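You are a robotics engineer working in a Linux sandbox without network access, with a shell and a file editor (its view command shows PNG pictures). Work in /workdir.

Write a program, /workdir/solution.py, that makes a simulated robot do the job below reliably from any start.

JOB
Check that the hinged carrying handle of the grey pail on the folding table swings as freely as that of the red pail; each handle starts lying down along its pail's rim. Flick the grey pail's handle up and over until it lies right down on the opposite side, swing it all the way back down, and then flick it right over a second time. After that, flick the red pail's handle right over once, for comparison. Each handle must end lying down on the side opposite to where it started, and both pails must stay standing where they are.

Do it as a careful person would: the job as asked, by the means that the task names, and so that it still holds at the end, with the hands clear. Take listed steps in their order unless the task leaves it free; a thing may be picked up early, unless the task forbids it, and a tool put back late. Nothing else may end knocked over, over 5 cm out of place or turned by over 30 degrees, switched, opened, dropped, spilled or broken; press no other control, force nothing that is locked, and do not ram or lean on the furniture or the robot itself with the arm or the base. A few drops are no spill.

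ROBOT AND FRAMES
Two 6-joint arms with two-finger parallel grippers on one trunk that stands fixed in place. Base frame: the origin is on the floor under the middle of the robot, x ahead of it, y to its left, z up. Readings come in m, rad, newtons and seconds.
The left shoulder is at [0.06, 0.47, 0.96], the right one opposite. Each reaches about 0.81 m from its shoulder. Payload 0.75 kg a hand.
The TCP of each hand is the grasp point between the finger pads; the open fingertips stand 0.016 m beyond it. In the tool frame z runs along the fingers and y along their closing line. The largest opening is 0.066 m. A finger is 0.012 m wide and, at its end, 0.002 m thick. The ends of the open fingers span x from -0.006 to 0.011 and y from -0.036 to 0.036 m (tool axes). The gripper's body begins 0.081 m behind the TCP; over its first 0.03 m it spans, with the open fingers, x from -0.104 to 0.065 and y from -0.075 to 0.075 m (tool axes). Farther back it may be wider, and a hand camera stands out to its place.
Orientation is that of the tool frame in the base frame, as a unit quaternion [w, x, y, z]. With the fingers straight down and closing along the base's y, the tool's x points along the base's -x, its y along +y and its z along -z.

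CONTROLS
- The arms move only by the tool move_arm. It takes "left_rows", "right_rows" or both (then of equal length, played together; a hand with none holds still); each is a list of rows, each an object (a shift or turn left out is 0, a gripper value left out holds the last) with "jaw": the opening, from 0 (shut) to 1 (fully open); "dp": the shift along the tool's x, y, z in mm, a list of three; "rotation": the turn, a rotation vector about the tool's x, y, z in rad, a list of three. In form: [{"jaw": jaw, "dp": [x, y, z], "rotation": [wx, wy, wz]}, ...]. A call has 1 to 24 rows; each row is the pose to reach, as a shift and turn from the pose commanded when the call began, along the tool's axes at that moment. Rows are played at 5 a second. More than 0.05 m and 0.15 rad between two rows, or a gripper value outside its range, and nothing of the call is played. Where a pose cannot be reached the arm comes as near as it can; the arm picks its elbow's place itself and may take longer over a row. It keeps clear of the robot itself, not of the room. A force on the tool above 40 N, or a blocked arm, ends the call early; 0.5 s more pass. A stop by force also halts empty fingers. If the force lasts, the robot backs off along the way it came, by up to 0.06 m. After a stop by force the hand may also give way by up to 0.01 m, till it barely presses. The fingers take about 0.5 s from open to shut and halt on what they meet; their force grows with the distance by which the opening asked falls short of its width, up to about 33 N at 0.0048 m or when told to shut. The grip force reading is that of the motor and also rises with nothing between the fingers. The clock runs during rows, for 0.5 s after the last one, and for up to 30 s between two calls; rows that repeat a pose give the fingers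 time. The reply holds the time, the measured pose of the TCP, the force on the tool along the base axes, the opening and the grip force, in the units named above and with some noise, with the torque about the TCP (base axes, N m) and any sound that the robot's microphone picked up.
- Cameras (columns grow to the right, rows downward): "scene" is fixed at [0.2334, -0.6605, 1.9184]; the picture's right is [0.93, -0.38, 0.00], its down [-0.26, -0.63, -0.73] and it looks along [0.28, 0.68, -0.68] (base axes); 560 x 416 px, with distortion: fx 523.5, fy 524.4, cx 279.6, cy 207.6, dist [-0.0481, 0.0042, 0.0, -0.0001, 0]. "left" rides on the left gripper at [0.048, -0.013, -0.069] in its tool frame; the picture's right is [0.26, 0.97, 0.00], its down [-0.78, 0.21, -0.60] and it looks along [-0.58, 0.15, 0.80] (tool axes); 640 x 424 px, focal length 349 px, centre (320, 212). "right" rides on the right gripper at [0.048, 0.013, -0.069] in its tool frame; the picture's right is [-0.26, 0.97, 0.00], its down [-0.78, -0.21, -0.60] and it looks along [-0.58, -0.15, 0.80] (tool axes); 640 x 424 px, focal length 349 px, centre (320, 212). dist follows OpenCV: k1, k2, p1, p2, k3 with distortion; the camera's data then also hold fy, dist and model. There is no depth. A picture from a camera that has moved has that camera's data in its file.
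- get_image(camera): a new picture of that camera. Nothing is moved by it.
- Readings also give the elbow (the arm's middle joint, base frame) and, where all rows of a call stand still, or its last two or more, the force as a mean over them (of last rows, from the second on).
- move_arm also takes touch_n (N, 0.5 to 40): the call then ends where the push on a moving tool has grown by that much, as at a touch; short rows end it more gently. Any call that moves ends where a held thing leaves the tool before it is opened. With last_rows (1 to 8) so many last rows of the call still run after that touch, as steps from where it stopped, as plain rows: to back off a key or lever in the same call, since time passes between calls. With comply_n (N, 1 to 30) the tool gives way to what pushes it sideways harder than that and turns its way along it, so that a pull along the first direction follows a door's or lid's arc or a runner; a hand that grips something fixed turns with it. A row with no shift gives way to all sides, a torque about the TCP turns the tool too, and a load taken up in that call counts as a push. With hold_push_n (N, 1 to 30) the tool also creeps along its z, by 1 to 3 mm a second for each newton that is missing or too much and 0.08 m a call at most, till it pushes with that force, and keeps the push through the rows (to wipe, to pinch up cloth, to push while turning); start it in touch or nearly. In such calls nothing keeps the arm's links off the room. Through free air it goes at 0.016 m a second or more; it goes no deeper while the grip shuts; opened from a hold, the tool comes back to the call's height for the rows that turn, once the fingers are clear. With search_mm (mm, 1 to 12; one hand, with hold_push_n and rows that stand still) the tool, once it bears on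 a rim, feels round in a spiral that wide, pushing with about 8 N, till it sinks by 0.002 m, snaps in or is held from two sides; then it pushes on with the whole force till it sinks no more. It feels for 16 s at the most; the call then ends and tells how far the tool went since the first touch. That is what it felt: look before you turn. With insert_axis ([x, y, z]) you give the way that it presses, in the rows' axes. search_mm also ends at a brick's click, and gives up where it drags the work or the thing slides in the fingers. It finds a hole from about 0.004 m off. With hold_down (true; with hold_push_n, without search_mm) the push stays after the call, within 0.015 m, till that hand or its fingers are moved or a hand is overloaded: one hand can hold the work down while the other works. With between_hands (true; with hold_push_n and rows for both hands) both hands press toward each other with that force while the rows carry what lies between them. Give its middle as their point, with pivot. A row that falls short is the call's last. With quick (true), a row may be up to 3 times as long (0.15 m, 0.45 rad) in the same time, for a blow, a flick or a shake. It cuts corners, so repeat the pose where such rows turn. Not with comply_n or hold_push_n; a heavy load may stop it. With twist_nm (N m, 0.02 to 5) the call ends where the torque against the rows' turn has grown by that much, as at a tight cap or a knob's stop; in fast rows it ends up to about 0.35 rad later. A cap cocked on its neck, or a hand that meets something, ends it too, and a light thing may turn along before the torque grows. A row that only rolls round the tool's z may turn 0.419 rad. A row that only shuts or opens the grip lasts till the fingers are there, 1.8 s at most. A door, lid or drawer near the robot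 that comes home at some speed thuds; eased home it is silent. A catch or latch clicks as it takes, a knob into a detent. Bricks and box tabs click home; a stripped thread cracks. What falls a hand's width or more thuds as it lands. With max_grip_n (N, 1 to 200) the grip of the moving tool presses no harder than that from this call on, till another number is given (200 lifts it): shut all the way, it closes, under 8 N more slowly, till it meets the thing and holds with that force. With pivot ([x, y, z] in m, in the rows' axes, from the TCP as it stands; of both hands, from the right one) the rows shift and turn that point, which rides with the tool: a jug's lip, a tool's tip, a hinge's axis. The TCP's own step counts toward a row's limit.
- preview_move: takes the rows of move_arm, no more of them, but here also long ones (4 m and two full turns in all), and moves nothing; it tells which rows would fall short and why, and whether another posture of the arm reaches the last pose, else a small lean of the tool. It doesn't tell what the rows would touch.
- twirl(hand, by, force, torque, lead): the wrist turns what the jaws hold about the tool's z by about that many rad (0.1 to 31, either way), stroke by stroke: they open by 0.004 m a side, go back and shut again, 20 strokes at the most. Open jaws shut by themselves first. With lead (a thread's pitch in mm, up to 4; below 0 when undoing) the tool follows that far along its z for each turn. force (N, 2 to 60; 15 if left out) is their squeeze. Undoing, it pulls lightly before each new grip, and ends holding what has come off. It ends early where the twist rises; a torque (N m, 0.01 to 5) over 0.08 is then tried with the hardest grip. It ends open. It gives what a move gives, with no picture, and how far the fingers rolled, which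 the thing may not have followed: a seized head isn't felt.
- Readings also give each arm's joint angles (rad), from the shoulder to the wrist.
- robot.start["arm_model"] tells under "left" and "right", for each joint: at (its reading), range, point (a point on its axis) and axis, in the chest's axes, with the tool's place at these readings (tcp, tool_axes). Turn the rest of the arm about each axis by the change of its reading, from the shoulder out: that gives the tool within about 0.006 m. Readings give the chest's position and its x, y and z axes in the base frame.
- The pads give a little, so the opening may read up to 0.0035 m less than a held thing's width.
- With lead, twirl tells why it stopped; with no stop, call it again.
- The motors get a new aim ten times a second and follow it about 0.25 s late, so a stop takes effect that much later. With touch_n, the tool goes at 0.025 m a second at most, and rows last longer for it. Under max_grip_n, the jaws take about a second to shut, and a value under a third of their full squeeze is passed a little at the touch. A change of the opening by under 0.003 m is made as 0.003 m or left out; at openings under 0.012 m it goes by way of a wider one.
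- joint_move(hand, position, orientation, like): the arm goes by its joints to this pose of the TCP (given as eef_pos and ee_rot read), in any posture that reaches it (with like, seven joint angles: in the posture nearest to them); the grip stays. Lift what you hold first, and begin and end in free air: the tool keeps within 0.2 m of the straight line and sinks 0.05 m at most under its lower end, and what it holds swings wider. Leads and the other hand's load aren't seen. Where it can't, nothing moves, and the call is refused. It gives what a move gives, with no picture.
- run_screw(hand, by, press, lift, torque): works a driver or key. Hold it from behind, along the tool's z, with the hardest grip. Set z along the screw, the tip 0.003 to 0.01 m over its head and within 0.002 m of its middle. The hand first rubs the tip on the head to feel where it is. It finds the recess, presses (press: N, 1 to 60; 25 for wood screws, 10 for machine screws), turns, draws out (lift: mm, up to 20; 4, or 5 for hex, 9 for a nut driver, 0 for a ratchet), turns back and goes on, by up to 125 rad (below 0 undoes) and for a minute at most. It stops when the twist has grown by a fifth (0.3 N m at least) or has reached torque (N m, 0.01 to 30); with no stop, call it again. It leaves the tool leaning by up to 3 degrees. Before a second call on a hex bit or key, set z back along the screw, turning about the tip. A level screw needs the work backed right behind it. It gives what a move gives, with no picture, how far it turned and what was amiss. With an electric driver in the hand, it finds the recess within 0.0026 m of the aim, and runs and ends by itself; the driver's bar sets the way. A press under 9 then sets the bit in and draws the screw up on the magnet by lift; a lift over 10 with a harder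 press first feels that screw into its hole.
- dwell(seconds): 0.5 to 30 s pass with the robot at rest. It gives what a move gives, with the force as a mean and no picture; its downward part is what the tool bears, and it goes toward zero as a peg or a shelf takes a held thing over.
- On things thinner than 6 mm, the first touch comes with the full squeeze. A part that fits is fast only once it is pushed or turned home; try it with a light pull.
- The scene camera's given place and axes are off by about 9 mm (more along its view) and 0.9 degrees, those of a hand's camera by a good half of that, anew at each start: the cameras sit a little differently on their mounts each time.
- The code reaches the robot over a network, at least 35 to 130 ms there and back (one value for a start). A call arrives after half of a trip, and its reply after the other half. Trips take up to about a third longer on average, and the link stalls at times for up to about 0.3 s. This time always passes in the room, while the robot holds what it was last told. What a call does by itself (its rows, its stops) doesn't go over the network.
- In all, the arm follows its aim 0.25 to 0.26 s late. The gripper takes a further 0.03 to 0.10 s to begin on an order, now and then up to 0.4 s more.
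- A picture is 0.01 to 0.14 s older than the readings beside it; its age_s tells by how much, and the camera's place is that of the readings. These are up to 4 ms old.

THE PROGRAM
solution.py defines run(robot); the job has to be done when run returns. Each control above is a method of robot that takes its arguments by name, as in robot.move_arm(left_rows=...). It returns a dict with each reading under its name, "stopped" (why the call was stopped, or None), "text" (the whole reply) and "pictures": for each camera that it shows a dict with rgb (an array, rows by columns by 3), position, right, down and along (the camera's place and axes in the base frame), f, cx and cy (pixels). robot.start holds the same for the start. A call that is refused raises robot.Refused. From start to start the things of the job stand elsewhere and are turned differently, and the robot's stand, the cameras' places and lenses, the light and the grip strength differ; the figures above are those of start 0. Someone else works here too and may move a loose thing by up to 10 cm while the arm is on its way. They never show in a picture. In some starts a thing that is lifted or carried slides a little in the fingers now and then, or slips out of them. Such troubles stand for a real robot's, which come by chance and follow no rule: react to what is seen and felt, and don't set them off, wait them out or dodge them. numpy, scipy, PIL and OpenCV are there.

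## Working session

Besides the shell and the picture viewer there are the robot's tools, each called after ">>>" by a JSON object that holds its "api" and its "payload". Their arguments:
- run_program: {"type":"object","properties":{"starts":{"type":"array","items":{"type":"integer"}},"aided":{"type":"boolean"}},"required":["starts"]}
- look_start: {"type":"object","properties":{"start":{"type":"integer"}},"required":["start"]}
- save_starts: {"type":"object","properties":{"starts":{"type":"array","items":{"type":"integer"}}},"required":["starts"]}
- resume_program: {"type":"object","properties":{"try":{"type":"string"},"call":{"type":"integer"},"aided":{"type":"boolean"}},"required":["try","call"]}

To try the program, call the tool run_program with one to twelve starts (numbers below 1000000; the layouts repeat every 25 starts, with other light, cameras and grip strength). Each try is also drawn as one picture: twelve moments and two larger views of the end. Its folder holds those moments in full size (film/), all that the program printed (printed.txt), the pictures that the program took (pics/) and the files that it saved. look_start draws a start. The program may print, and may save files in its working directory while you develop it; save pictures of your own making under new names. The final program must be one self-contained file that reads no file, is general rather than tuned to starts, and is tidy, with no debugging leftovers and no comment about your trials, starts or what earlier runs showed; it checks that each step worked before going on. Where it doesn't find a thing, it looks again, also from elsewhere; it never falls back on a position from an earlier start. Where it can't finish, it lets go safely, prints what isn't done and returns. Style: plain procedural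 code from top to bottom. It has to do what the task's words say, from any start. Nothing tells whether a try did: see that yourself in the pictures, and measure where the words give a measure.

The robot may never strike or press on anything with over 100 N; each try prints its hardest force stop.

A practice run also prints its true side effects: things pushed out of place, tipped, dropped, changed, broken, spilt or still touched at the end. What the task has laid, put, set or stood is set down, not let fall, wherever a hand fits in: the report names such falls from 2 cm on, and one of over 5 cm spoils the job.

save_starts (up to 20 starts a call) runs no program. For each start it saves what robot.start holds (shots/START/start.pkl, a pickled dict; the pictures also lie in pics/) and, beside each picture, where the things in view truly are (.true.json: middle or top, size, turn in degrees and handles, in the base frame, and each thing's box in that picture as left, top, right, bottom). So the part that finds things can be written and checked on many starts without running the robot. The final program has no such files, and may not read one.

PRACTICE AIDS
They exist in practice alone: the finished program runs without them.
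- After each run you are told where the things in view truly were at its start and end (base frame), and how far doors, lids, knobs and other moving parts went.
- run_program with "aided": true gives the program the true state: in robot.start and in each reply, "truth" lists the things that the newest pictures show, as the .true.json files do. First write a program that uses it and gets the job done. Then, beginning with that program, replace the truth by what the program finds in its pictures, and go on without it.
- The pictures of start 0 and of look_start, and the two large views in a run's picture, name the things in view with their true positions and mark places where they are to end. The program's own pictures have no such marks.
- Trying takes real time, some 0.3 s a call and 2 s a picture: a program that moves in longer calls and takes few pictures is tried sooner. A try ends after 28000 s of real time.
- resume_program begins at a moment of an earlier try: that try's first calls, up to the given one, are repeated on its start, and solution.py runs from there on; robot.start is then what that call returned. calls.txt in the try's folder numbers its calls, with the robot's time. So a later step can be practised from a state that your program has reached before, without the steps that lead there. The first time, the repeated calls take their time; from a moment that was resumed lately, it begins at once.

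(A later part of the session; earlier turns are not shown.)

View /tmp/z.png

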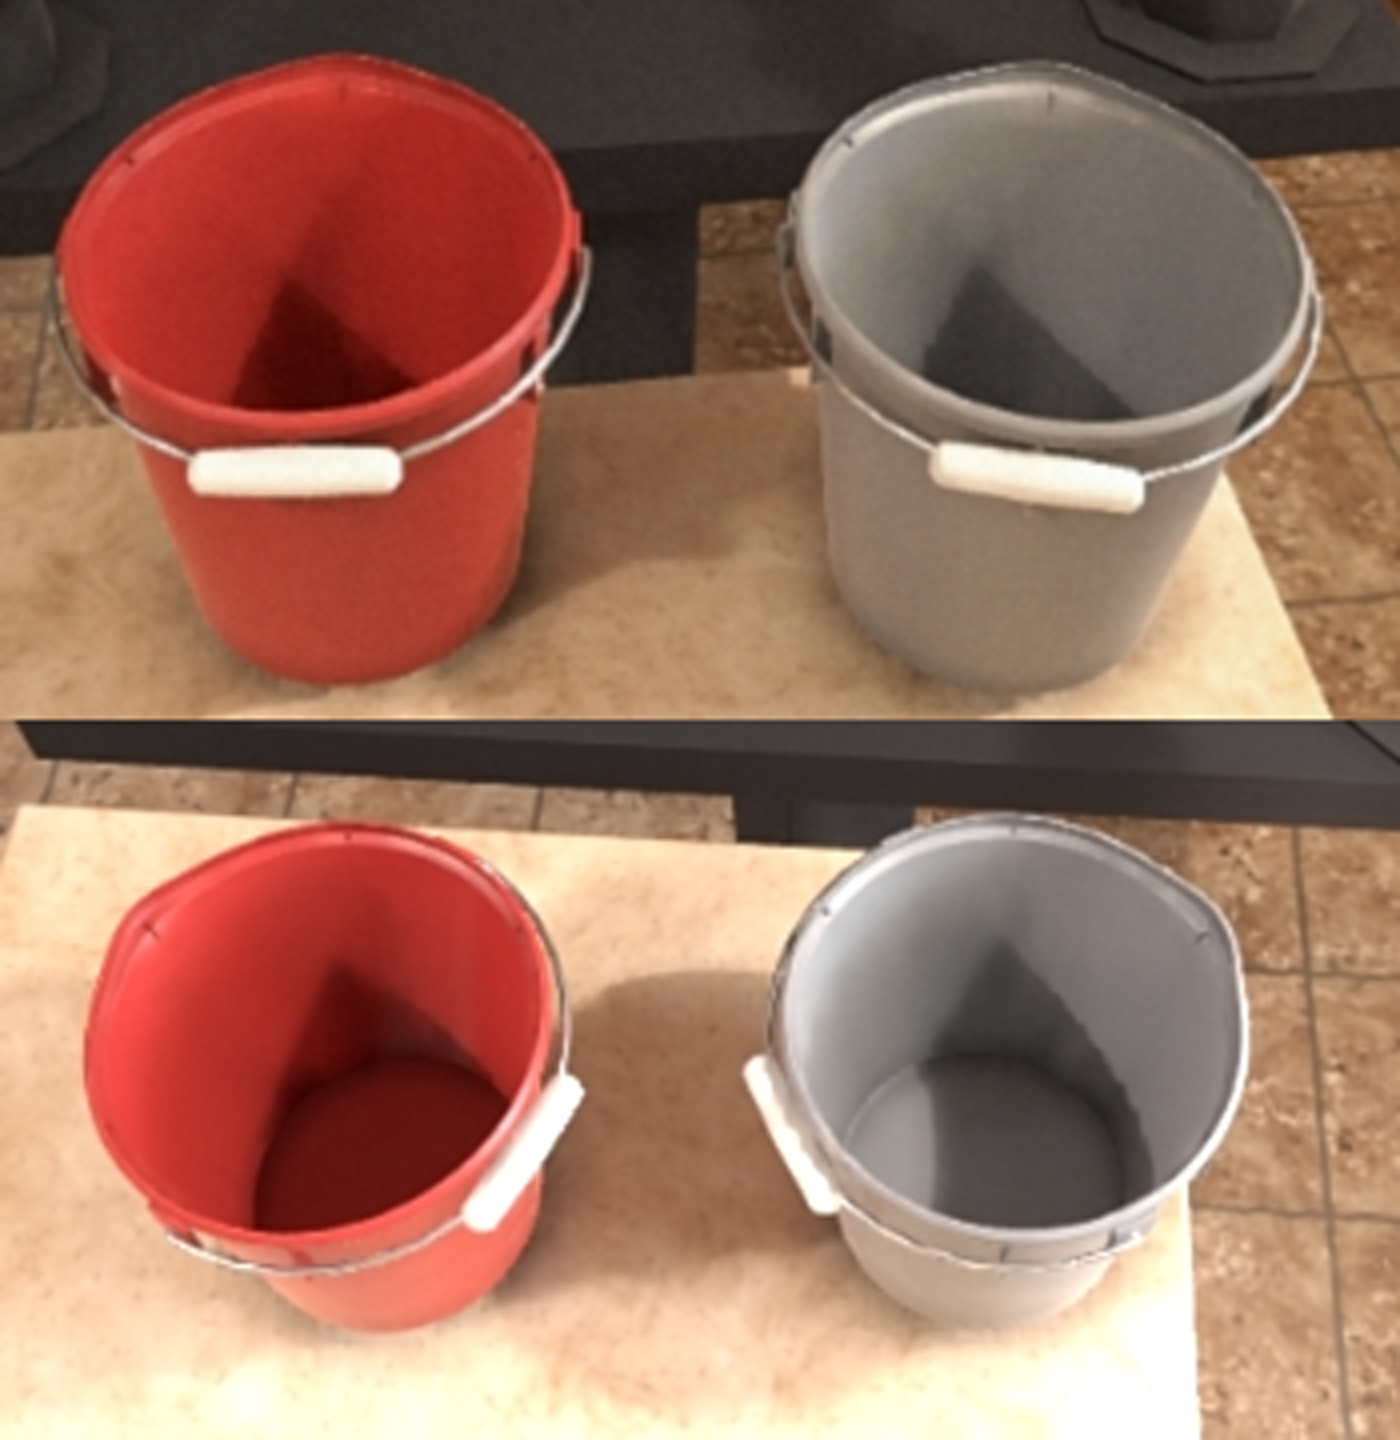

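```bash
mkdir -p /workdir/dev; cd /workdir/dev; cat > base.py <<'E'
import numpy as np, cv2, pickle
from scipy.spatial.transform import Rotation as Rot
def rv(v): return Rot.from_rotvec(v).as_matrix()
def q2m(q): return Rot.from_quat([q[1],q[2],q[3],q[0]]).as_matrix()
def m2q(R):
    q=Rot.from_matrix(R).as_quat(); return [float(q[3]),float(q[0]),float(q[1]),float(q[2])]
def unit(v): v=np.asarray(v,float); return v/np.linalg.norm(v)
SH={'left':np.array([0.06,0.47,0.96]),'right':np.array([0.06,-0.47,0.96])}
L1,L2,L3,OFF=0.3059,0.3,0.2,0.1974
LO=np.array([-3.054,-1.815,0,0.035,-3.054,-1.833,-3.054]);HI=np.array([3.054,1.222,0,3.107,3.054,2.199,3.054])
def Rz(a): return rv([0,0,a])
def Ry(a): return rv([0,a,0])
def fk(hand,q):
    s=-1 if hand=='left' else 1
    A=Rz(s*q[0]); e=SH[hand]+A@Ry(q[1]+OFF)@[0,0,L1]
    F=A@Ry(q[1]+q[3]); w=e+F@[0,0,L2]
    R=F@Rz(s*q[4])@Ry(q[5])@Rz(s*q[6])
    return w+R[:,2]*L3,R,e,w
def ik(hand,p,R):
    s=-1 if hand=='left' else 1
    w=p-R[:,2]*L3-SH[hand]; d=np.linalg.norm(w)
    if d>L1+L2: return []
    a=np.arctan2(w[1],w[0]); h=np.hypot(w[0],w[1])
    bend=np.arccos((d*d-L1*L1-L2*L2)/(2*L1*L2))
    up=np.arctan2(h,w[2])-np.arctan2(L2*np.sin(bend),L1+L2*np.cos(bend))
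    W=(Rz(a)@Ry(up+bend)).T@R
    out=[]
    for sg in (1,-1):
        q5=sg*np.arccos(np.clip(W[2,2],-1,1)); q4=np.arctan2(sg*W[1,2],sg*W[0,2]); q6=np.arctan2(sg*W[2,1],-sg*W[2,0])
        q=np.array([s*a,up-OFF,0,bend+OFF,s*q4,q5,s*q6])
        if np.all(q>=LO)&np.all(q<=HI): out.append(q)
    return out
def frame(yaw,pitch,roll):
    "yaw heading, pitch down, roll about z; degrees"
    return Rz(np.radians(yaw))@Ry(np.radians(90+pitch))@Rz(np.radians(roll))
CAM={'left':(np.array([0.048,-0.013,-0.069]),np.array([[0.26,0.97,0],[-0.78,0.21,-0.6],[-0.58,0.15,0.8]]).T),
     'right':(np.array([0.048,0.013,-0.069]),np.array([[-0.26,0.97,0],[-0.78,-0.21,-0.6],[-0.58,-0.15,0.8]]).T)}
def look_pose(hand,eye,at,spin):
    "tool pose with camera at eye looking at 'at'; spin 0 = picture upright"
    a=unit(np.array(at)-eye); r=unit(np.cross(a,[0,0,1])); d=np.cross(a,r)
    C=np.c_[r,d,a]@Rz(np.radians(spin))
    M=Rot.from_matrix(CAM[hand][1]).as_matrix()
    R=C@M.T
    return np.array(eye)-R@CAM[hand][0],R
class Arm:
    def __init__(s,robot,hand):
        s.robot=robot;s.hand=hand;s.r=robot.start;s.p,s.R=s.meas()
    def meas(s): return np.array(s.r[s.hand+'_eef_pos']),q2m(s.r[s.hand+'_ee_rot'])
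    def q(s): return np.array(s.r[s.hand+'_joint angles'])
    def jump(s,p,R,like=None):
        if like is None:
            c=ik(s.hand,p,R); like=min(c,key=lambda q:np.abs(q-s.q()).sum())
        s.r=s.robot.joint_move(hand=s.hand,position=[float(x) for x in p],orientation=m2q(R),like=[float(x) for x in like])
        s.p,s.R=np.array(p),R
        return s.r
    def rows(s,poses,jaw=None,step=0.02,turn=0.1,**kw):
        dense=[];p0,R0=s.p,s.R
        for p,R in poses:
            v=Rot.from_matrix(R0.T@R).as_rotvec()
            n=max(1,int(np.ceil(max(np.linalg.norm(p-p0)/step,np.linalg.norm(v)/turn))))
            dense+=[(p0+(p-p0)*k/n,R0@rv(v*k/n)) for k in range(1,n+1)]
            p0,R0=p,R
        for i in range(0,len(dense),24):
            rows=[]
            for p,R in dense[i:i+24]:
                row={'dp':(s.R.T@(p-s.p)*1000).tolist(),'rotation':Rot.from_matrix(s.R.T@R).as_rotvec().tolist()}
                if jaw is not None: row['jaw']=jaw
                rows.append(row)
            s.r=s.robot.move_arm(**{s.hand+'_rows':rows},**kw)
            s.p,s.R=p,R
            if s.r['stopped']: print('STOPPED',s.r['stopped']);break
        return s.r
    def err(s):
        p,R=s.meas(); return np.round((p-s.p)*1000,1),np.round(np.degrees(Rot.from_matrix(R@s.R.T).as_rotvec()),1)
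def truth(r,name):
    t=r['truth']; t=t['things'] if isinstance(t,dict) else t
    for th in t:
        if th['name']==name: return th
E
cat > t0.py <<'E'
from base import *
d=pickle.load(open('../shots/0/start.pkl','rb'))
for h in ('left','right'):
    q=d[h+'_joint angles'];p,R,e,w=fk(h,q);print(p,m2q(R),e,ik(h,p,R))
    P=d['pictures'][h];R=q2m(d[h+'_ee_rot']);print(R.T@(P['position']-d[h+'_eef_pos']),R.T@np.c_[P['right'],P['down'],P['along']])
c=np.array([0.515,0.077,1.1])
for dist,z,az in [(0.3,1.45,140),(0.22,1.4,140),(0.25,1.25,140),(0.25,1.15,140),(0.22,1.12,110),(0.2,1.25,100),(0.1,1.4,140)]:
  for spin in (0,30,-30,90,-90,180):
    eye=c+[dist*np.cos(np.radians(az)),dist*np.sin(np.radians(az)),z-1.1]
    p,R=look_pose('left',eye,c,spin)
    print(dist,z,az,spin,p.round(3),[q.round(2).tolist() for q in ik('left',p,R)])
E
python3 t0.py
```

```text
[0.30064838 0.4704813  1.15752632] [-0.0037036628859423034, -0.0009999929747447197, 0.9999926414137059, -3.7036641204970784e-06] [0.01743501 0.46991487 1.26292412] [array([-2.00000000e-03, -3.37000000e-01,  0.00000000e+00,  1.58700000e+00,
        4.64054531e-19,  1.89900000e+00,  7.14243929e-17])]
[ 0.04744446 -0.01320556 -0.06951667] [[ 2.54368893e-01 -7.76448040e-01 -5.76531921e-01]
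 [ 9.67110669e-01  2.04443952e-01  1.51352068e-01]
 [ 3.32006680e-04 -5.96068144e-01  8.02956204e-01]]
[ 0.3005432  -0.46962135  1.15724352] [-0.004202232040171195, -0.0018183459987982256, 0.9999890620527709, 0.0009542738225815623] [ 0.01743493 -0.47        1.26292412] [array([ 0.   , -0.337,  0.   ,  1.588,  0.002,  1.899, -0.003])]
[ 0.04709855  0.0127246  -0.06840008] [[-2.57771897e-01 -7.75935577e-01 -5.75833844e-01]
 [ 9.66175370e-01 -2.06629430e-01 -1.54202380e-01]
 [ 5.86687780e-04 -5.96041072e-01  8.02912162e-01]]
0.3 1.45 140 0 [0.328 0.233 1.386] [[0.75, -0.46, 0.0, 1.41, -0.06, 0.85, 2.94]]
0.3 1.45 140 30 [0.328 0.233 1.386] [[0.42, -0.39, 0.0, 1.31, 0.66, 1.08, 2.0], [0.42, -0.39, 0.0, 1.31, -2.48, -1.08, -1.14]]
0.3 1.45 140 -30 [0.329 0.234 1.386] [[1.07, -0.37, 0.0, 1.3, -0.74, 1.12, -2.46], [1.07, -0.37, 0.0, 1.3, 2.4, -1.12, 0.68]]
0.3 1.45 140 90 [0.326 0.233 1.385] []
0.3 1.45 140 -90 [0.329 0.235 1.386] []
0.3 1.45 140 180 [0.327 0.235 1.385] []
0.22 1.4 140 0 [0.386 0.185 1.332] [[0.73, -0.3, 0.0, 1.43, -0.05, 0.73, 2.93]]
0.22 1.4 140 30 [0.385 0.185 1.332] [[0.5, -0.23, 0.0, 1.33, 0.61, 0.96, 1.98], [0.5, -0.23, 0.0, 1.33, -2.53, -0.96, -1.16]]
0.22 1.4 140 -30 [0.386 0.186 1.332] [[0.96, -0.21, 0.0, 1.32, -0.67, 0.99, -2.45], [0.96, -0.21, 0.0, 1.32, 2.47, -0.99, 0.69]]
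0.22 1.4 140 90 [0.384 0.185 1.331] []
0.22 1.4 140 -90 [0.386 0.187 1.332] []
0.22 1.4 140 180 [0.384 0.187 1.331] []
0.25 1.25 140 0 [0.38  0.19  1.207] [[0.74, -0.41, 0.0, 2.22, -3.04, 0.34, -0.36], [0.74, -0.41, 0.0, 2.22, 0.1, -0.34, 2.78]]
0.25 1.25 140 30 [0.379 0.19  1.207] [[0.49, -0.38, 0.0, 2.15, 1.96, 0.57, 0.43], [0.49, -0.38, 0.0, 2.15, -1.18, -0.57, -2.71]]
0.25 1.25 140 -30 [0.38  0.191 1.207] [[0.98, -0.36, 0.0, 2.14, -1.92, 0.63, -0.99], [0.98, -0.36, 0.0, 2.14, 1.22, -0.63, 2.16]]
0.25 1.25 140 90 [0.378 0.19  1.206] [[0.33, -0.17, 0.0, 1.67, 1.06, 1.17, 0.38], [0.33, -0.17, 0.0, 1.67, -2.08, -1.17, -2.77]]
0.25 1.25 140 -90 [0.38  0.192 1.207] [[1.11, -0.15, 0.0, 1.64, -1.08, 1.21, -0.87], [1.11, -0.15, 0.0, 1.64, 2.06, -1.21, 2.27]]
0.25 1.25 140 180 [0.379 0.192 1.205] [[0.72, 0.07, 0.0, 1.04, -0.01, 1.65, -0.24]]
0.25 1.15 140 0 [0.387 0.184 1.135] [[0.73, -0.05, 0.0, 2.42, 0.03, -1.24, 2.86]]
0.25 1.15 140 30 [0.387 0.183 1.134] [[0.5, -0.07, 0.0, 2.37, 2.61, 1.19, -0.4], [0.5, -0.07, 0.0, 2.37, -0.53, -1.19, 2.74]]
0.25 1.15 140 -30 [0.388 0.184 1.135] [[0.95, -0.06, 0.0, 2.36, -2.56, 1.21, -0.16], [0.95, -0.06, 0.0, 2.36, 0.58, -1.21, 2.98]]
0.25 1.15 140 90 [0.386 0.183 1.133] [[0.32, -0.15, 0.0, 2.06, 1.6, 1.01, -0.45], [0.32, -0.15, 0.0, 2.06, -1.55, -1.01, 2.7]]
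0.25 1.15 140 -90 [0.388 0.185 1.134] [[1.13, -0.12, 0.0, 2.04, -1.58, 1.06, -0.07]]
0.25 1.15 140 180 [0.387 0.185 1.132] [[0.73, -0.19, 0.0, 1.72, -0.03, 0.89, -0.22]]
0.22 1.12 110 0 [0.468 0.204 1.114] [[0.29, 0.34, 0.0, 2.03, 2.39, 1.59, 0.34], [0.29, 0.34, 0.0, 2.03, -0.75, -1.59, -2.81]]
0.22 1.12 110 30 [0.468 0.204 1.113] [[0.21, 0.43, 0.0, 1.8, 2.06, 1.69, 0.04]]
0.22 1.12 110 -30 [0.469 0.204 1.114] [[0.41, 0.19, 0.0, 2.19, 2.71, 1.35, 0.66], [0.41, 0.19, 0.0, 2.19, -0.44, -1.35, -2.49]]
0.22 1.12 110 90 [0.467 0.204 1.112] [[0.16, 0.44, 0.0, 1.4, 1.46, 1.68, -0.48], [0.16, 0.44, 0.0, 1.4, -1.68, -1.68, 2.66]]
0.22 1.12 110 -90 [0.47  0.205 1.113] [[0.57, -0.12, 0.0, 2.17, -0.02, -0.41, -1.87]]
0.22 1.12 110 180 [0.469 0.204 1.111] [[0.34, 0.07, 0.0, 1.54, 0.72, 1.05, -1.36], [0.34, 0.07, 0.0, 1.54, -2.42, -1.05, 1.79]]
0.2 1.25 100 0 [0.492 0.206 1.2  ] [[0.17, 0.16, 0.0, 1.57, 1.62, 1.24, 1.15], [0.17, 0.16, 0.0, 1.57, -1.52, -1.24, -1.99]]
0.2 1.25 100 30 [0.491 0.206 1.2  ] [[0.14, 0.36, 0.0, 1.23, 1.5, 1.56, 0.88], [0.14, 0.36, 0.0, 1.23, -1.64, -1.56, -2.26]]
0.2 1.25 100 -30 [0.493 0.206 1.2  ] [[0.25, -0.01, 0.0, 1.74, 1.62, 0.85, 1.57], [0.25, -0.01, 0.0, 1.74, -1.52, -0.85, -1.57]]
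0.2 1.25 100 90 [0.491 0.207 1.199] []
0.2 1.25 100 -90 [0.493 0.207 1.199] [[0.49, -0.08, 0.0, 1.55, 0.24, 0.62, -2.52], [0.49, -0.08, 0.0, 1.55, -2.91, -0.62, 0.62]]
0.2 1.25 100 180 [0.492 0.208 1.198] []
0.1 1.4 140 0 [0.46  0.123 1.32 ] [[0.72, 0.3, 0.0, 0.51, -0.02, 1.36, 2.9]]
0.1 1.4 140 30 [0.459 0.123 1.32 ] []
0.1 1.4 140 -30 [0.46  0.123 1.32 ] []
0.1 1.4 140 90 [0.458 0.123 1.319] []
0.1 1.4 140 -90 [0.46  0.125 1.319] []
0.1 1.4 140 180 [0.458 0.125 1.319] []
```

```bash
cd /workdir/dev; cat > t1.py <<'E'
from base import *
for i in range(8):
  d=pickle.load(open(f'../shots/{i}/start.pkl','rb'))
  for h in ('left','right'):
    P=d['pictures'][h];R=q2m(d[h+'_ee_rot']);print(i,h,(R.T@(P['position']-d[h+'_eef_pos'])).round(4),np.degrees(Rot.from_matrix(CAM[h][1].T@R.T@np.c_[P['right'],P['down'],P['along']]).as_rotvec()).round(2),P['f'],P['rgb'].shape,P.get('dist'))
E
python3 t1.py
cat > e1.py <<'E'
def run(robot):
    log=[]
    L=Arm(robot,'left');Rr=Arm(robot,'right')
    print(robot.start['truth'])
    for A,name,az0 in ((L,'well pail handle',140),(Rr,'flush pail handle',-157)):
        c=np.array(truth(robot.start,name)['pivot'])
        sg=1 if A is L else -1
        for dist,z,az,spin in [(0.3,1.45,0,30),(0.22,1.4,0,30),(0.22,1.4,0,-30),(0.27,1.3,0,90),(0.27,1.3,0,-90),(0.22,1.27,-40,30),(0.25,1.15,-30,90),(0.25,1.12,-30,-90)]:
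            az=az0+sg*az
            eye=c+[dist*np.cos(np.radians(az)),dist*np.sin(np.radians(az)),z-1.1]
            p,R=look_pose(A.hand,eye,c,spin*sg)
            if not ik(A.hand,p,R): print('no ik',dist,z,az,spin);continue
            try:
                if z<1.2:
                    A.jump(*look_pose(A.hand,c+[0.33*np.cos(np.radians(az)),0.33*np.sin(np.radians(az)),0.2],c+[0,0,.1],spin*sg))
                r=A.jump(p,R)
            except Exception as e: print('ref',e);continue
            print(A.hand,dist,z,az,spin,A.err(),r['clock'],r['stopped'],list(r['pictures']))
            r=robot.get_image(camera=A.hand); log.append(r)
        print(r['text'])
        r=A.rows([(A.p-A.R[:,2]*0.08,A.R)]); print(r['text'],list(r['pictures']))
        A.jump(np.array([0.3,0.3*sg,1.3]),frame(0,30,0))
    pickle.dump(log,open('log.pkl','wb'))
E
cat base.py e1.py > ../solution.py
```

```text
0 left [ 0.0474 -0.0132 -0.0695] [ 0.13 -0.03  0.23] 349.4 (424, 640, 3) None
0 right [ 0.0471  0.0127 -0.0684] [ 0.13 -0.14 -0.1 ] 349.4 (424, 640, 3) None
1 left [ 0.0474 -0.0132 -0.0694] [0.21 0.11 0.27] 349.4 (424, 640, 3) None
1 right [ 0.0474  0.0125 -0.0682] [ 0.15 -0.03 -0.19] 349.4 (424, 640, 3) None
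2 left [ 0.0477 -0.013  -0.069 ] [ 0.06 -0.01  0.15] 349.4 (424, 640, 3) None
2 right [ 0.0473  0.0126 -0.0681] [-0.07 -0.08 -0.11] 349.4 (424, 640, 3) None
3 left [ 0.0474 -0.013  -0.0691] [-0.03  0.01  0.21] 349.4 (424, 640, 3) None
3 right [ 0.0473  0.0125 -0.0683] [ 0.1   0.01 -0.22] 349.4 (424, 640, 3) None
4 left [ 0.0474 -0.0131 -0.0694] [ 0.1  -0.06  0.29] 349.4 (424, 640, 3) None
4 right [ 0.0471  0.0125 -0.0684] [ 0.05 -0.12 -0.1 ] 349.4 (424, 640, 3) None
5 left [ 0.0473 -0.0135 -0.0693] [0.12 0.14 0.18] 349.4 (424, 640, 3) None
5 right [ 0.0472  0.0125 -0.0685] [ 0.09  0.   -0.18] 349.4 (424, 640, 3) None
6 left [ 0.0424 -0.0117 -0.0629] [ 0.15 -0.01  0.19] 349.4 (424, 640, 3) None
6 right [ 0.0473  0.0126 -0.0683] [ 0.13 -0.12 -0.18] 349.4 (424, 640, 3) None
7 left [ 0.0472 -0.0133 -0.0695] [0.18 0.03 0.11] 349.4 (424, 640, 3) None
7 right [ 0.047   0.0126 -0.0685] [ 0.18 -0.05 -0.16] 349.4 (424, 640, 3) None
```

>>> {"api": "run_program", "payload": {"starts": [0], "aided": true}}

```text
start 0: the program ran to its end; ended at 58 s after 40 calls; force stops 0; side effects: none; picture: runs/003_start0/film.png
truly, at the start (base frame, m): well pail handle middle [0.577, 0.174, 1.094], turned to 93.0 degrees (shut 93.0, open -93.0); flush pail handle middle [0.666, -0.26, 1.094], turned to 93.0 degrees (shut 93.0, open -93.0); flush pail middle [0.55, -0.26, 1.0], turned 90.0 degrees; soap bar drawer middle [0.485, -0.362, 0.776], slid to 0.0 (shut 0.0, open 0.27)
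truly, at the end (base frame, m): well pail handle middle [0.577, 0.174, 1.094], turned to 93.0 degrees (shut 93.0, open -93.0); flush pail handle middle [0.666, -0.26, 1.094], turned to 93.0 degrees (shut 93.0, open -93.0); flush pail middle [0.55, -0.26, 1.0], turned 90.0 degrees; well pail middle [0.515, 0.077, 1.0], turned 147.0 degrees
truly, parts that move: well pail handle turns from 93 (shut) to -93 (open) degrees: 93 at the start, 93 to 93 on the way, 93 at the end; flush pail handle turns from 93 (shut) to -93 (open) degrees: 93 at the start, 93 to 93 on the way, 93 at the end; soap bar drawer slides from 0 (shut) to 270 (open) mm: 0 at the start, 0 to 0 on the way, 0 at the end; moth block drawer slides from 0 (shut) to 270 (open) mm: 0 at the start, 0 to 0 on the way, 0 at the end
1])) 16.5 None []
left 0.25 1.15 110 90 (array([ 0.5,  1.6, -0.4]), array([0.2, 0.5, 0.1])) 19.2 None []
left 0.25 1.12 110 -90 (array([ 0.3,  1.3, -1.1]), array([0.3, 0.5, 0.3])) 23.6 None []
taken
clock: 25.0
left_eef_pos: [0.3976, 0.2734, 1.1086]
left_ee_rot: [0.54, 0.695, 0.244, 0.408]
left_force: [11.1, -7.4, -2.3]
left_ft_torque: [-0.26, -0.32, -0.11]
left_width: 0.066
left_finger_force: 0.1
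left_joint angles: [0.468, -0.454, 0.0, 2.473, -0.314, -0.38, -1.595]
left_elbow: [-0.0101, 0.5049, 1.2562]
right_eef_pos: [0.3004, -0.4692, 1.1571]
right_ee_rot: [-0.004, -0.002, 1.0, 0.002]
right_force: [0.4, 1.6, 0.6]
right_ft_torque: [-0.09, -0.03, -0.06]
right_width: 0.066
right_finger_force: 0.1
right_joint angles: [0.0, -0.337, 0.0, 1.588, 0.003, 1.899, -0.003]
right_elbow: [0.0169, -0.4703, 1.2628]
left joints allow a turn about the tool's z of: [1.396, -4.538]
chest position: [-0.0, 0.0001, 0.9599]
chest axes: [[1.0, 0.0, 0.0], [0.0, 1.0, 0.0], [0.0, 0.0, 1.0]] []
right 0.3 1.45 -157 30 (array([  7.6,  -0.2, -11.4]), array([-0.8,  1.7,  0.1])) 30.8 None []
right 0.22 1.4 -157 30 (array([-1.3, -1.9,  1. ]), array([-0.3, -0.1,  0. ])) 31.9 None []
right 0.22 1.4 -157 -30 (array([ 1.3, -1. , -2.9]), array([ 0.2,  0.3, -0.2])) 35.0 None []
right 0.27 1.3 -157 90 (array([0.1, 0.9, 0.6]), array([-0.1, -0.1,  0. ])) 38.7 None []
right 0.27 1.3 -157 -90 (array([ 0.2,  0.1, -0.6]), array([0.7, 0.1, 0.1])) 41.8 None []
right 0.22 1.27 -117 30 (array([ 0.8,  1.4, -5.1]), array([-0.6,  0.5, -0. ])) 45.5 None []
right 0.25 1.15 -127 90 (array([-0.1, -1.8, -0.6]), array([ 0.1,  0.6, -0.1])) 48.2 None []
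right 0.25 1.12 -127 -90 (array([ 2.5, -2.3, -4.4]), array([-0.4,  1. , -0.5])) 52.9 None []
taken
clock: 54.6
left_eef_pos: [0.2998, 0.3004, 1.2962]
left_ee_rot: [0.498, 0.001, 0.867, 0.003]
left_force: [-1.4, 7.6, -11.9]
left_ft_torque: [-0.15, -0.31, -0.23]
left_width: 0.066
left_finger_force: 0.0
left_joint angles: [1.194, -0.464, 0.0, 1.543, 2.206, -1.534, -2.185]
left_elbow: [0.03, 0.5451, 1.2552]
right_eef_pos: [0.3773, -0.4135, 1.1148]
right_ee_rot: [-0.476, 0.646, -0.346, 0.486]
right_force: [11.2, 1.3, 3.5]
right_ft_torque: [0.16, -0.25, 0.25]
right_width: 0.066
right_finger_force: 0.0
right_joint angles: [0.005, -0.745, 0.0, 2.623, -0.895, -0.358, -1.033]
right_elbow: [-0.1, -0.471, 1.2209]
right joints allow a turn about the tool's z of: [4.014, -1.92]
chest position: [-0.0, 0.0001, 0.9599]
chest axes: [[1.0, 0.0, 0.0], [0.0, 1.0, 0.0], [0.0, 0.0, 1.0]] []
```

```bash
cd /workdir; ls runs/003_start0 runs/003_start0/pics; head -c 3000 runs/003_start0/printed.txt; cat > dev/mont.py <<'E'
import sys,cv2,numpy as np,glob
def mont(files,out,cols=3,w=640,h=424):
    ims=[]
    for f in files:
        im=cv2.resize(cv2.imread(f) if isinstance(f,str) else f,(w,h))
        if isinstance(f,str): cv2.putText(im,f.split('/')[-1],(5,18),0,0.55,(0,255,255),1)
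        ims.append(im)
    while len(ims)%cols: ims.append(np.zeros_like(ims[0]))
    cv2.imwrite(out,np.vstack([np.hstack(ims[j:j+cols]) for j in range(0,len(ims),cols)]))
if __name__=='__main__': mont(sys.argv[3:],sys.argv[1],int(sys.argv[2]))
E
python3 dev/mont.py /tmp/a.png 3 $(ls runs/003_start0/pics/*left.png | tail -8)
```

```text
runs/003_start0:
calls.txt
film
film.png
log.pkl
pics
printed.txt
solution.py

runs/003_start0/pics:
000_left.json
000_left.png
000_right.json
000_right.png
000_scene.json
000_scene.png
002_left.json
002_left.png
004_left.json
004_left.png
007_left.json
007_left.png
009_left.json
009_left.png
012_left.json
012_left.png
014_left.json
014_left.png
018_left.json
018_left.png
022_left.json
022_left.png
027_right.json
027_right.png
029_right.json
029_right.png
032_right.json
032_right.png
034_right.json
034_right.png
037_right.json
037_right.png
039_right.json
039_right.png
043_right.json
043_right.png
047_right.json
047_right.png
[{'name': 'well pail handle', 'centre': [0.577, 0.174, 1.094], 'handles': [[0.583, 0.183, 1.093]], 'moves': 'turns', 'axis': [-0.84, 0.54, 0.0], 'pivot': [0.515, 0.077, 1.1], 'now': 93.0, 'shut_open': [93.0, -93.0]}, {'name': 'flush pail handle', 'centre': [0.666, -0.26, 1.094], 'handles': [[0.676, -0.26, 1.093]], 'moves': 'turns', 'axis': [0.0, 1.0, 0.0], 'pivot': [0.55, -0.26, 1.1], 'now': 93.0, 'shut_open': [93.0, -93.0]}, {'name': 'flush pail', 'centre': [0.55, -0.26, 1.0], 'size': [0.24, 0.236, 0.24], 'yaw': 90.0, 'tilt': 0, 'foot_top_z': [0.88, 1.12]}, {'name': 'soap bar drawer', 'centre': [0.485, -0.362, 0.776], 'handles': [[0.321, -0.362, 0.791]], 'moves': 'slides', 'axis': [-1.0, 0.0, 0.0], 'now': 0.0, 'shut_open': [0.0, 0.27]}]
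left 0.3 1.45 140 30 (array([ 11.3,  -2.7, -15.5]), array([1.7, 1.9, 0.3])) 2.2 None []
left 0.22 1.4 140 30 (array([-1.3,  1.7, -0.1]), array([-0. ,  0.4,  0.1])) 3.3 None []
left 0.22 1.4 140 -30 (array([ 1.4, -0.6, -4.7]), array([0.5, 0.2, 0.1])) 6.3 None []
left 0.27 1.3 140 90 (array([-0.5, -0.8,  0.9]), array([ 0.1, -0.1,  0.1])) 9.8 None []
left 0.27 1.3 140 -90 (array([  2.9,  -5.9, -10. ]), array([ 0.8,  1. , -0.1])) 12.8 None []
left 0.22 1.27 100 30 (array([ 0.6, -0.8, -7.5]), array([ 0.9,  0.8, -0.1])) 16.5 None []
left 0.25 1.15 110 90 (array([ 0.5,  1.6, -0.4]), array([0.2, 0.5, 0.1])) 19.2 None []
left 0.25 1.12 110 -90 (array([ 0.3,  1.3, -1.1]), array([0.3, 0.5, 0.3])) 23.6 None []
taken
clock: 25.0
left_eef_pos: [0.3976, 0.2734, 1.1086]
left_ee_rot: [0.54, 0.695, 0.244, 0.408]
left_force: [11.1, -7.4, -2.3]
left_ft_torque: [-0.26, -0.32, -0.11]
left_width: 0.066
left_finger_force: 0.1
left_joint angles: [0.468, -0.454, 0.0, 2.473, -0.314, -0.38, -1.595]
left_elbow: [-0.0101, 0.5049, 1.2562]
right_eef_pos: [0.3004, -0.4692, 1.1571]
right_ee_rot: [-0.004, -0.002, 1.0, 0.002]
right_force: [0.4, 1.6, 0.6]
right_ft_torque: [-0.09, -0.03, -0.06]
right_width: 0.066
right_finger_force: 0.1
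right_joint angles: [0.0, -0.337, 0.0, 1.588, 0.003, 1.899, -0.003]
right_elbow: [0.0169, -0.4703, 1.2628]
left joints allow a turn about the tool's z of: [1.396, -4.538]
chest position: [-0.0, 0.0001, 0.9599]
chest axes: [[1.0, 0.0, 0.0], [0.0, 1.0, 0.0], [0.0, 0.0, 1.0]] []
right 0.3 1.45 -157 30 (array([  7.6,  -0.2, -11.4]), array([-0.8,  1.7,  0.1])) 30.8 None []
right 0.22 1.4 -157 30 (array([-1.3, -1.9,  1. ]), array([-0.3, -0.1,  0. ])) 31.9 None []
right 0.22 1.4 -157 -30 (array([ 1.3, -1. , -2.9]), array([ 0.2,  0.3, -0.2])) 35.0 None []
right 0.27 1.3 -157 90 (array([0.1, 0.9, 0.6]), array([-0.1, -0.1,  0. ])) 38.7 None []
right 0.27 1.3 -157 -90 (array([ 0.2,  0.1, -0.6]), array([0.7, 0.1, 0.1])) 41.8 None []
right 0.22 1.27 -117 30 (array([ 0.8,  1.4, -5.1]), array([-0.6,  0.5, -0. ])) 45.5 None []
right 0.25 1.15 -127 90 (array([-0.1, -1.8, -0.6]), array([ 0.1,  0.6, -0.1])) 48.2 None []
right 0.25 1.12 -127 -90 (array([ 2.5, -2.3, -4.4]), array([-0.4,  1. , -0.5])) 52.9 None []
taken
clock: 54.6
left_ee
```

View /tmp/a.png

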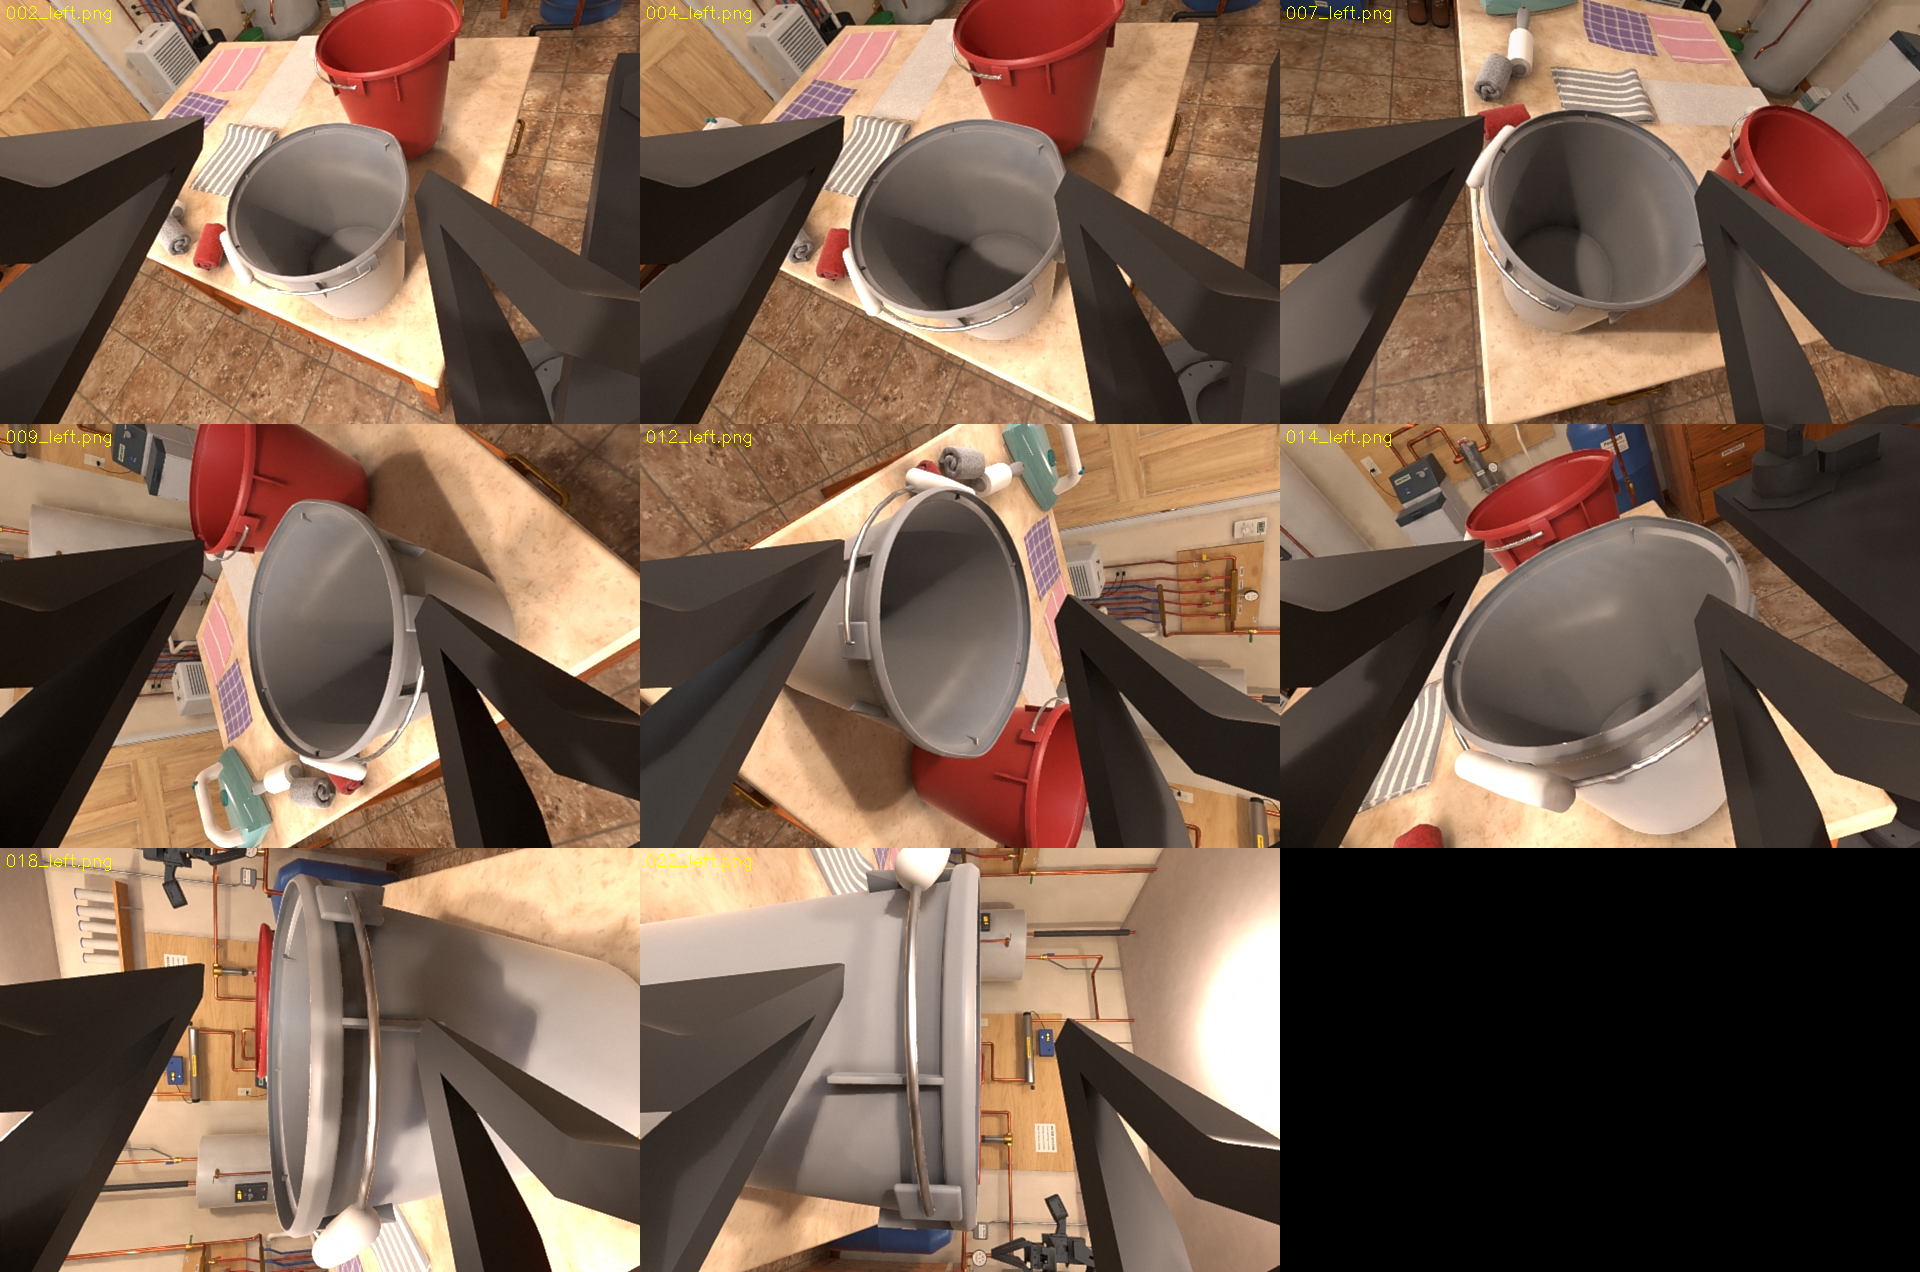

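```bash
cd /workdir/dev; cat > t2.py <<'E'
from base import *
from mont import mont
log=pickle.load(open('../runs/003_start0/log.pkl','rb'))
def proj(P,X):
    Y=(X-P['position'])@np.c_[P['right'],P['down'],P['along']]
    return np.c_[P['cx']+P['f']*Y[:,0]/Y[:,2],P['cy']+P['f']*Y[:,1]/Y[:,2]]
ims=[]
for r in log:
    h=list(r['pictures'])[0];P=r['pictures'][h]
    im=P['rgb'][:,:,::-1].copy()
    for name in ('well pail handle','flush pail handle'):
        t=truth(r,name);c=np.array(t['pivot']);u=np.array(t['handles'][0])-c;u[2]=0;u=unit(u);a=np.cross([0,0,1],u)
        th=np.linspace(0,2*np.pi,90)[:,None]
        X=c+0.113*(np.cos(th)*u+np.sin(th)*a)+[0,0,0.02]
        th=np.linspace(-np.pi/2,np.pi/2,40)[:,None]
        W=c+0.124*(np.cos(th)*(u+[0,0,-0.052])+np.sin(th)*a)
        for p in proj(P,X): cv2.circle(im,tuple(int(v) for v in p),1,(0,255,0),-1)
        for p in proj(P,W): cv2.circle(im,tuple(int(v) for v in p),1,(255,0,0),-1)
    ims.append(im)
mont([ims[i] for i in (1,2,3,4,5,6,9,10,11,12,13,15)],'/tmp/a.png',3)
E
python3 t2.py
```

```text
(no output)
```

View /tmp/a.png

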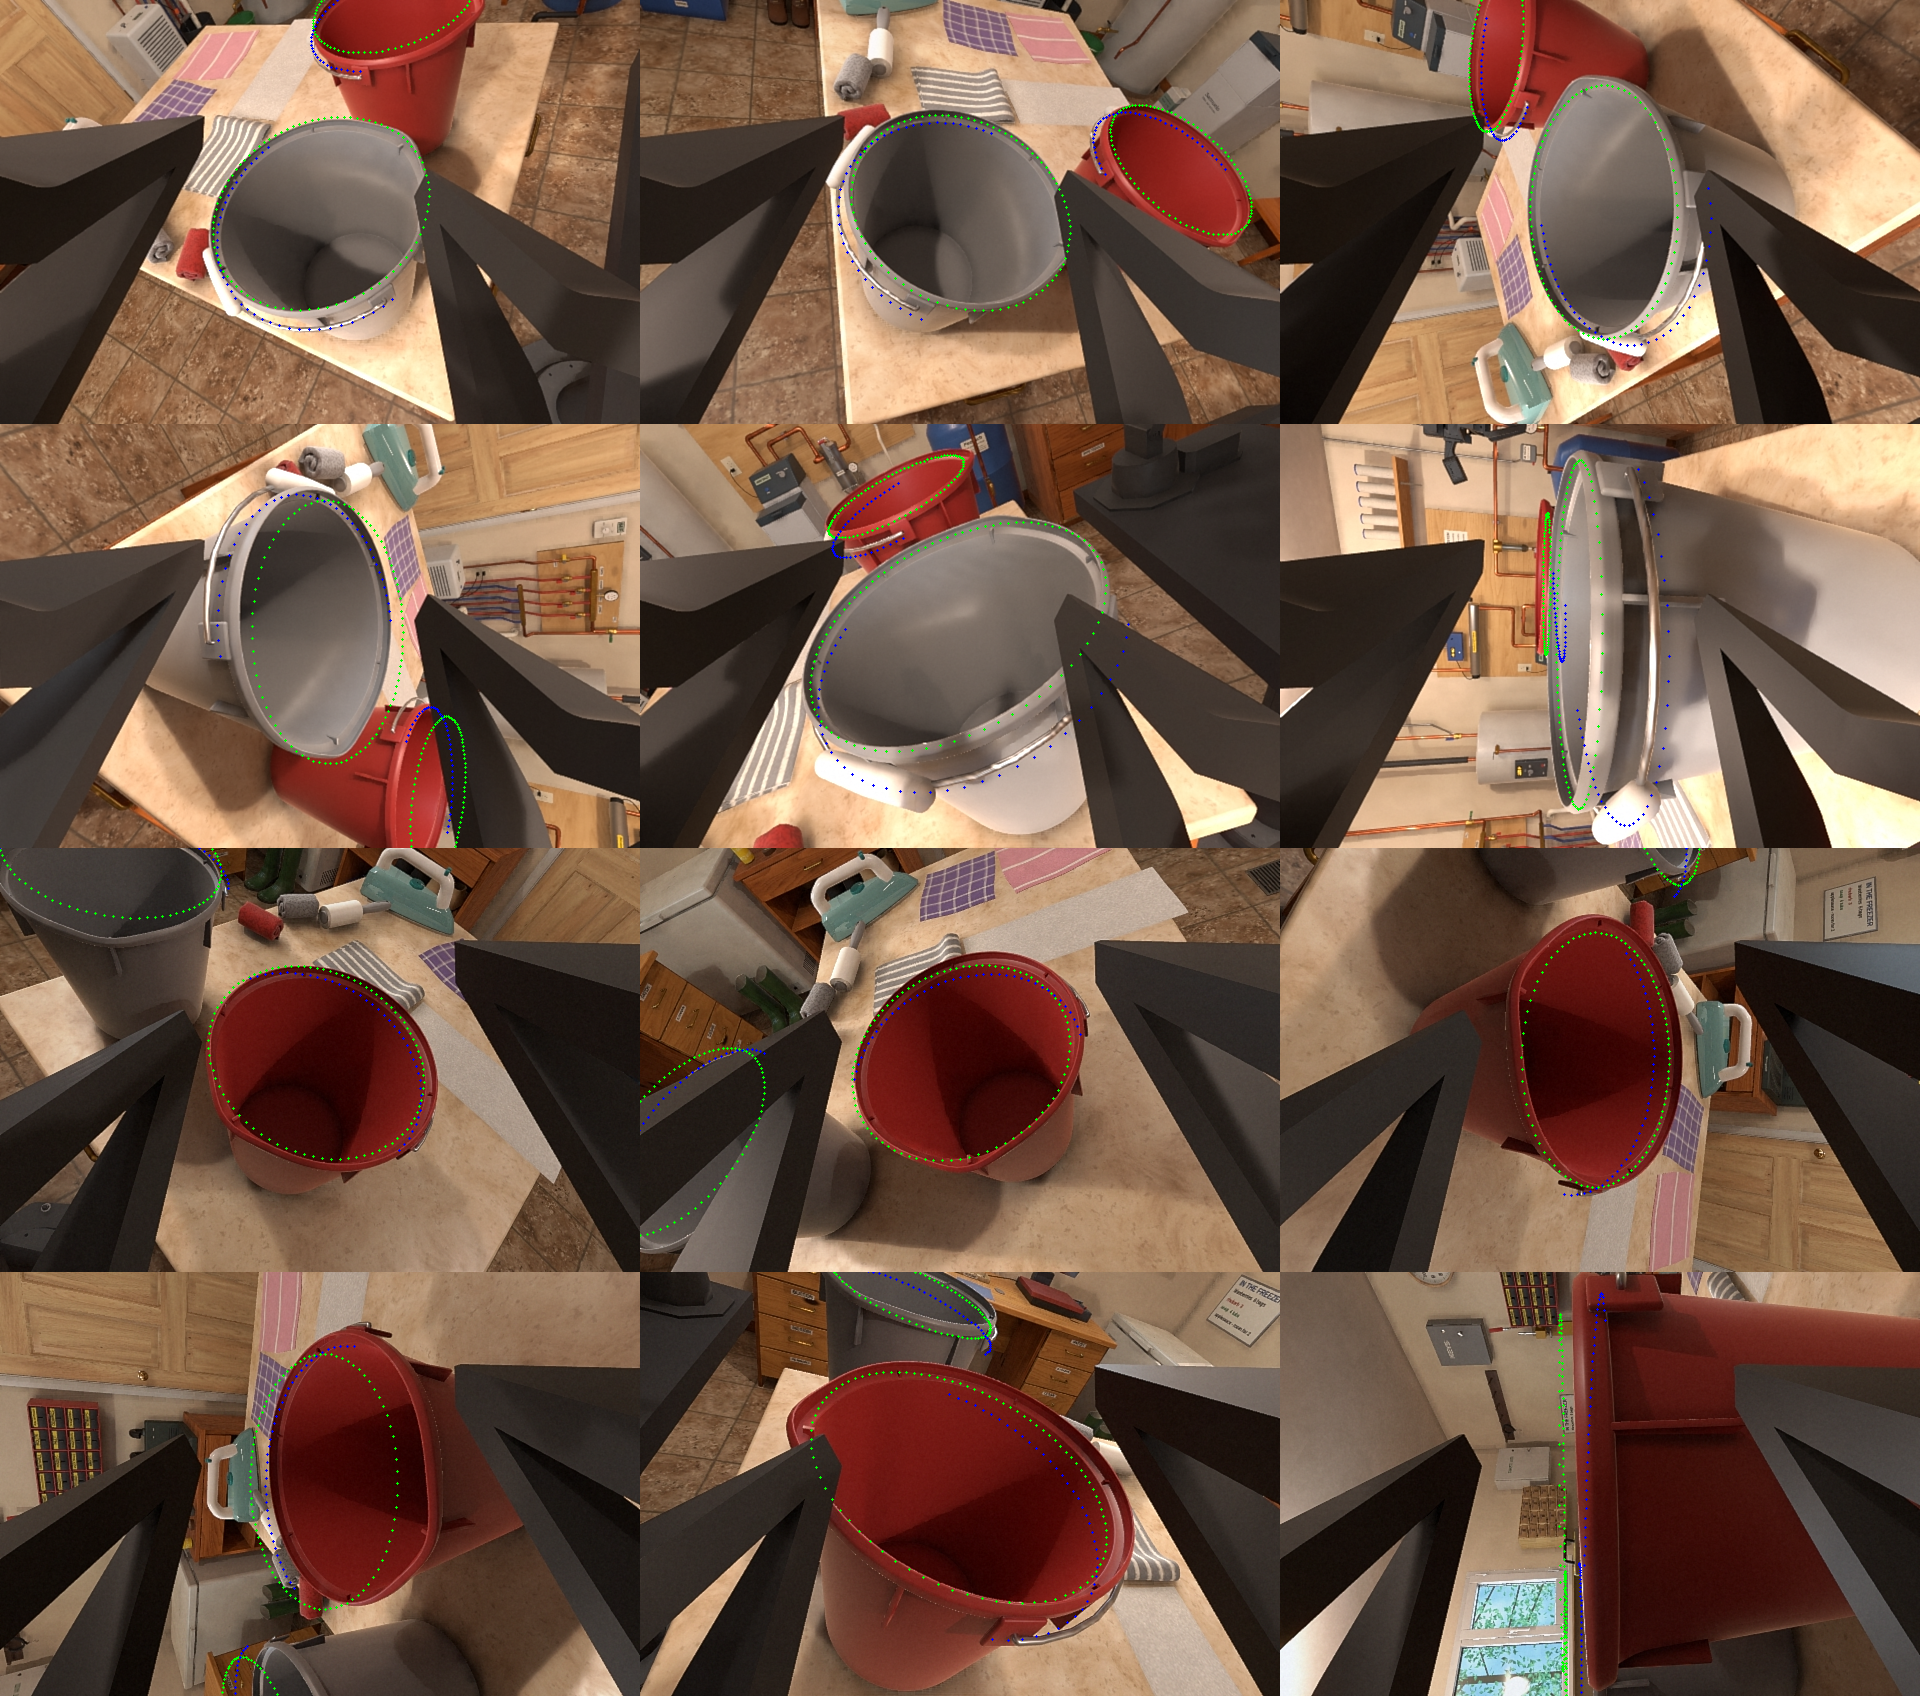

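```bash
cd /workdir; python3 -c "
import cv2,numpy as np
a=cv2.imread('runs/003_start0/pics/022_left.png')[:,160:380]
b=cv2.imread('runs/003_start0/pics/018_left.png')[:,240:460]
c=cv2.imread('runs/003_start0/pics/012_left.png')[:,170:420]
cv2.imwrite('/tmp/z.png',cv2.resize(np.hstack([a,b,c]),None,fx=2.8,fy=2.8,interpolation=cv2.INTER_CUBIC))
"
```

```text
(no output)
```

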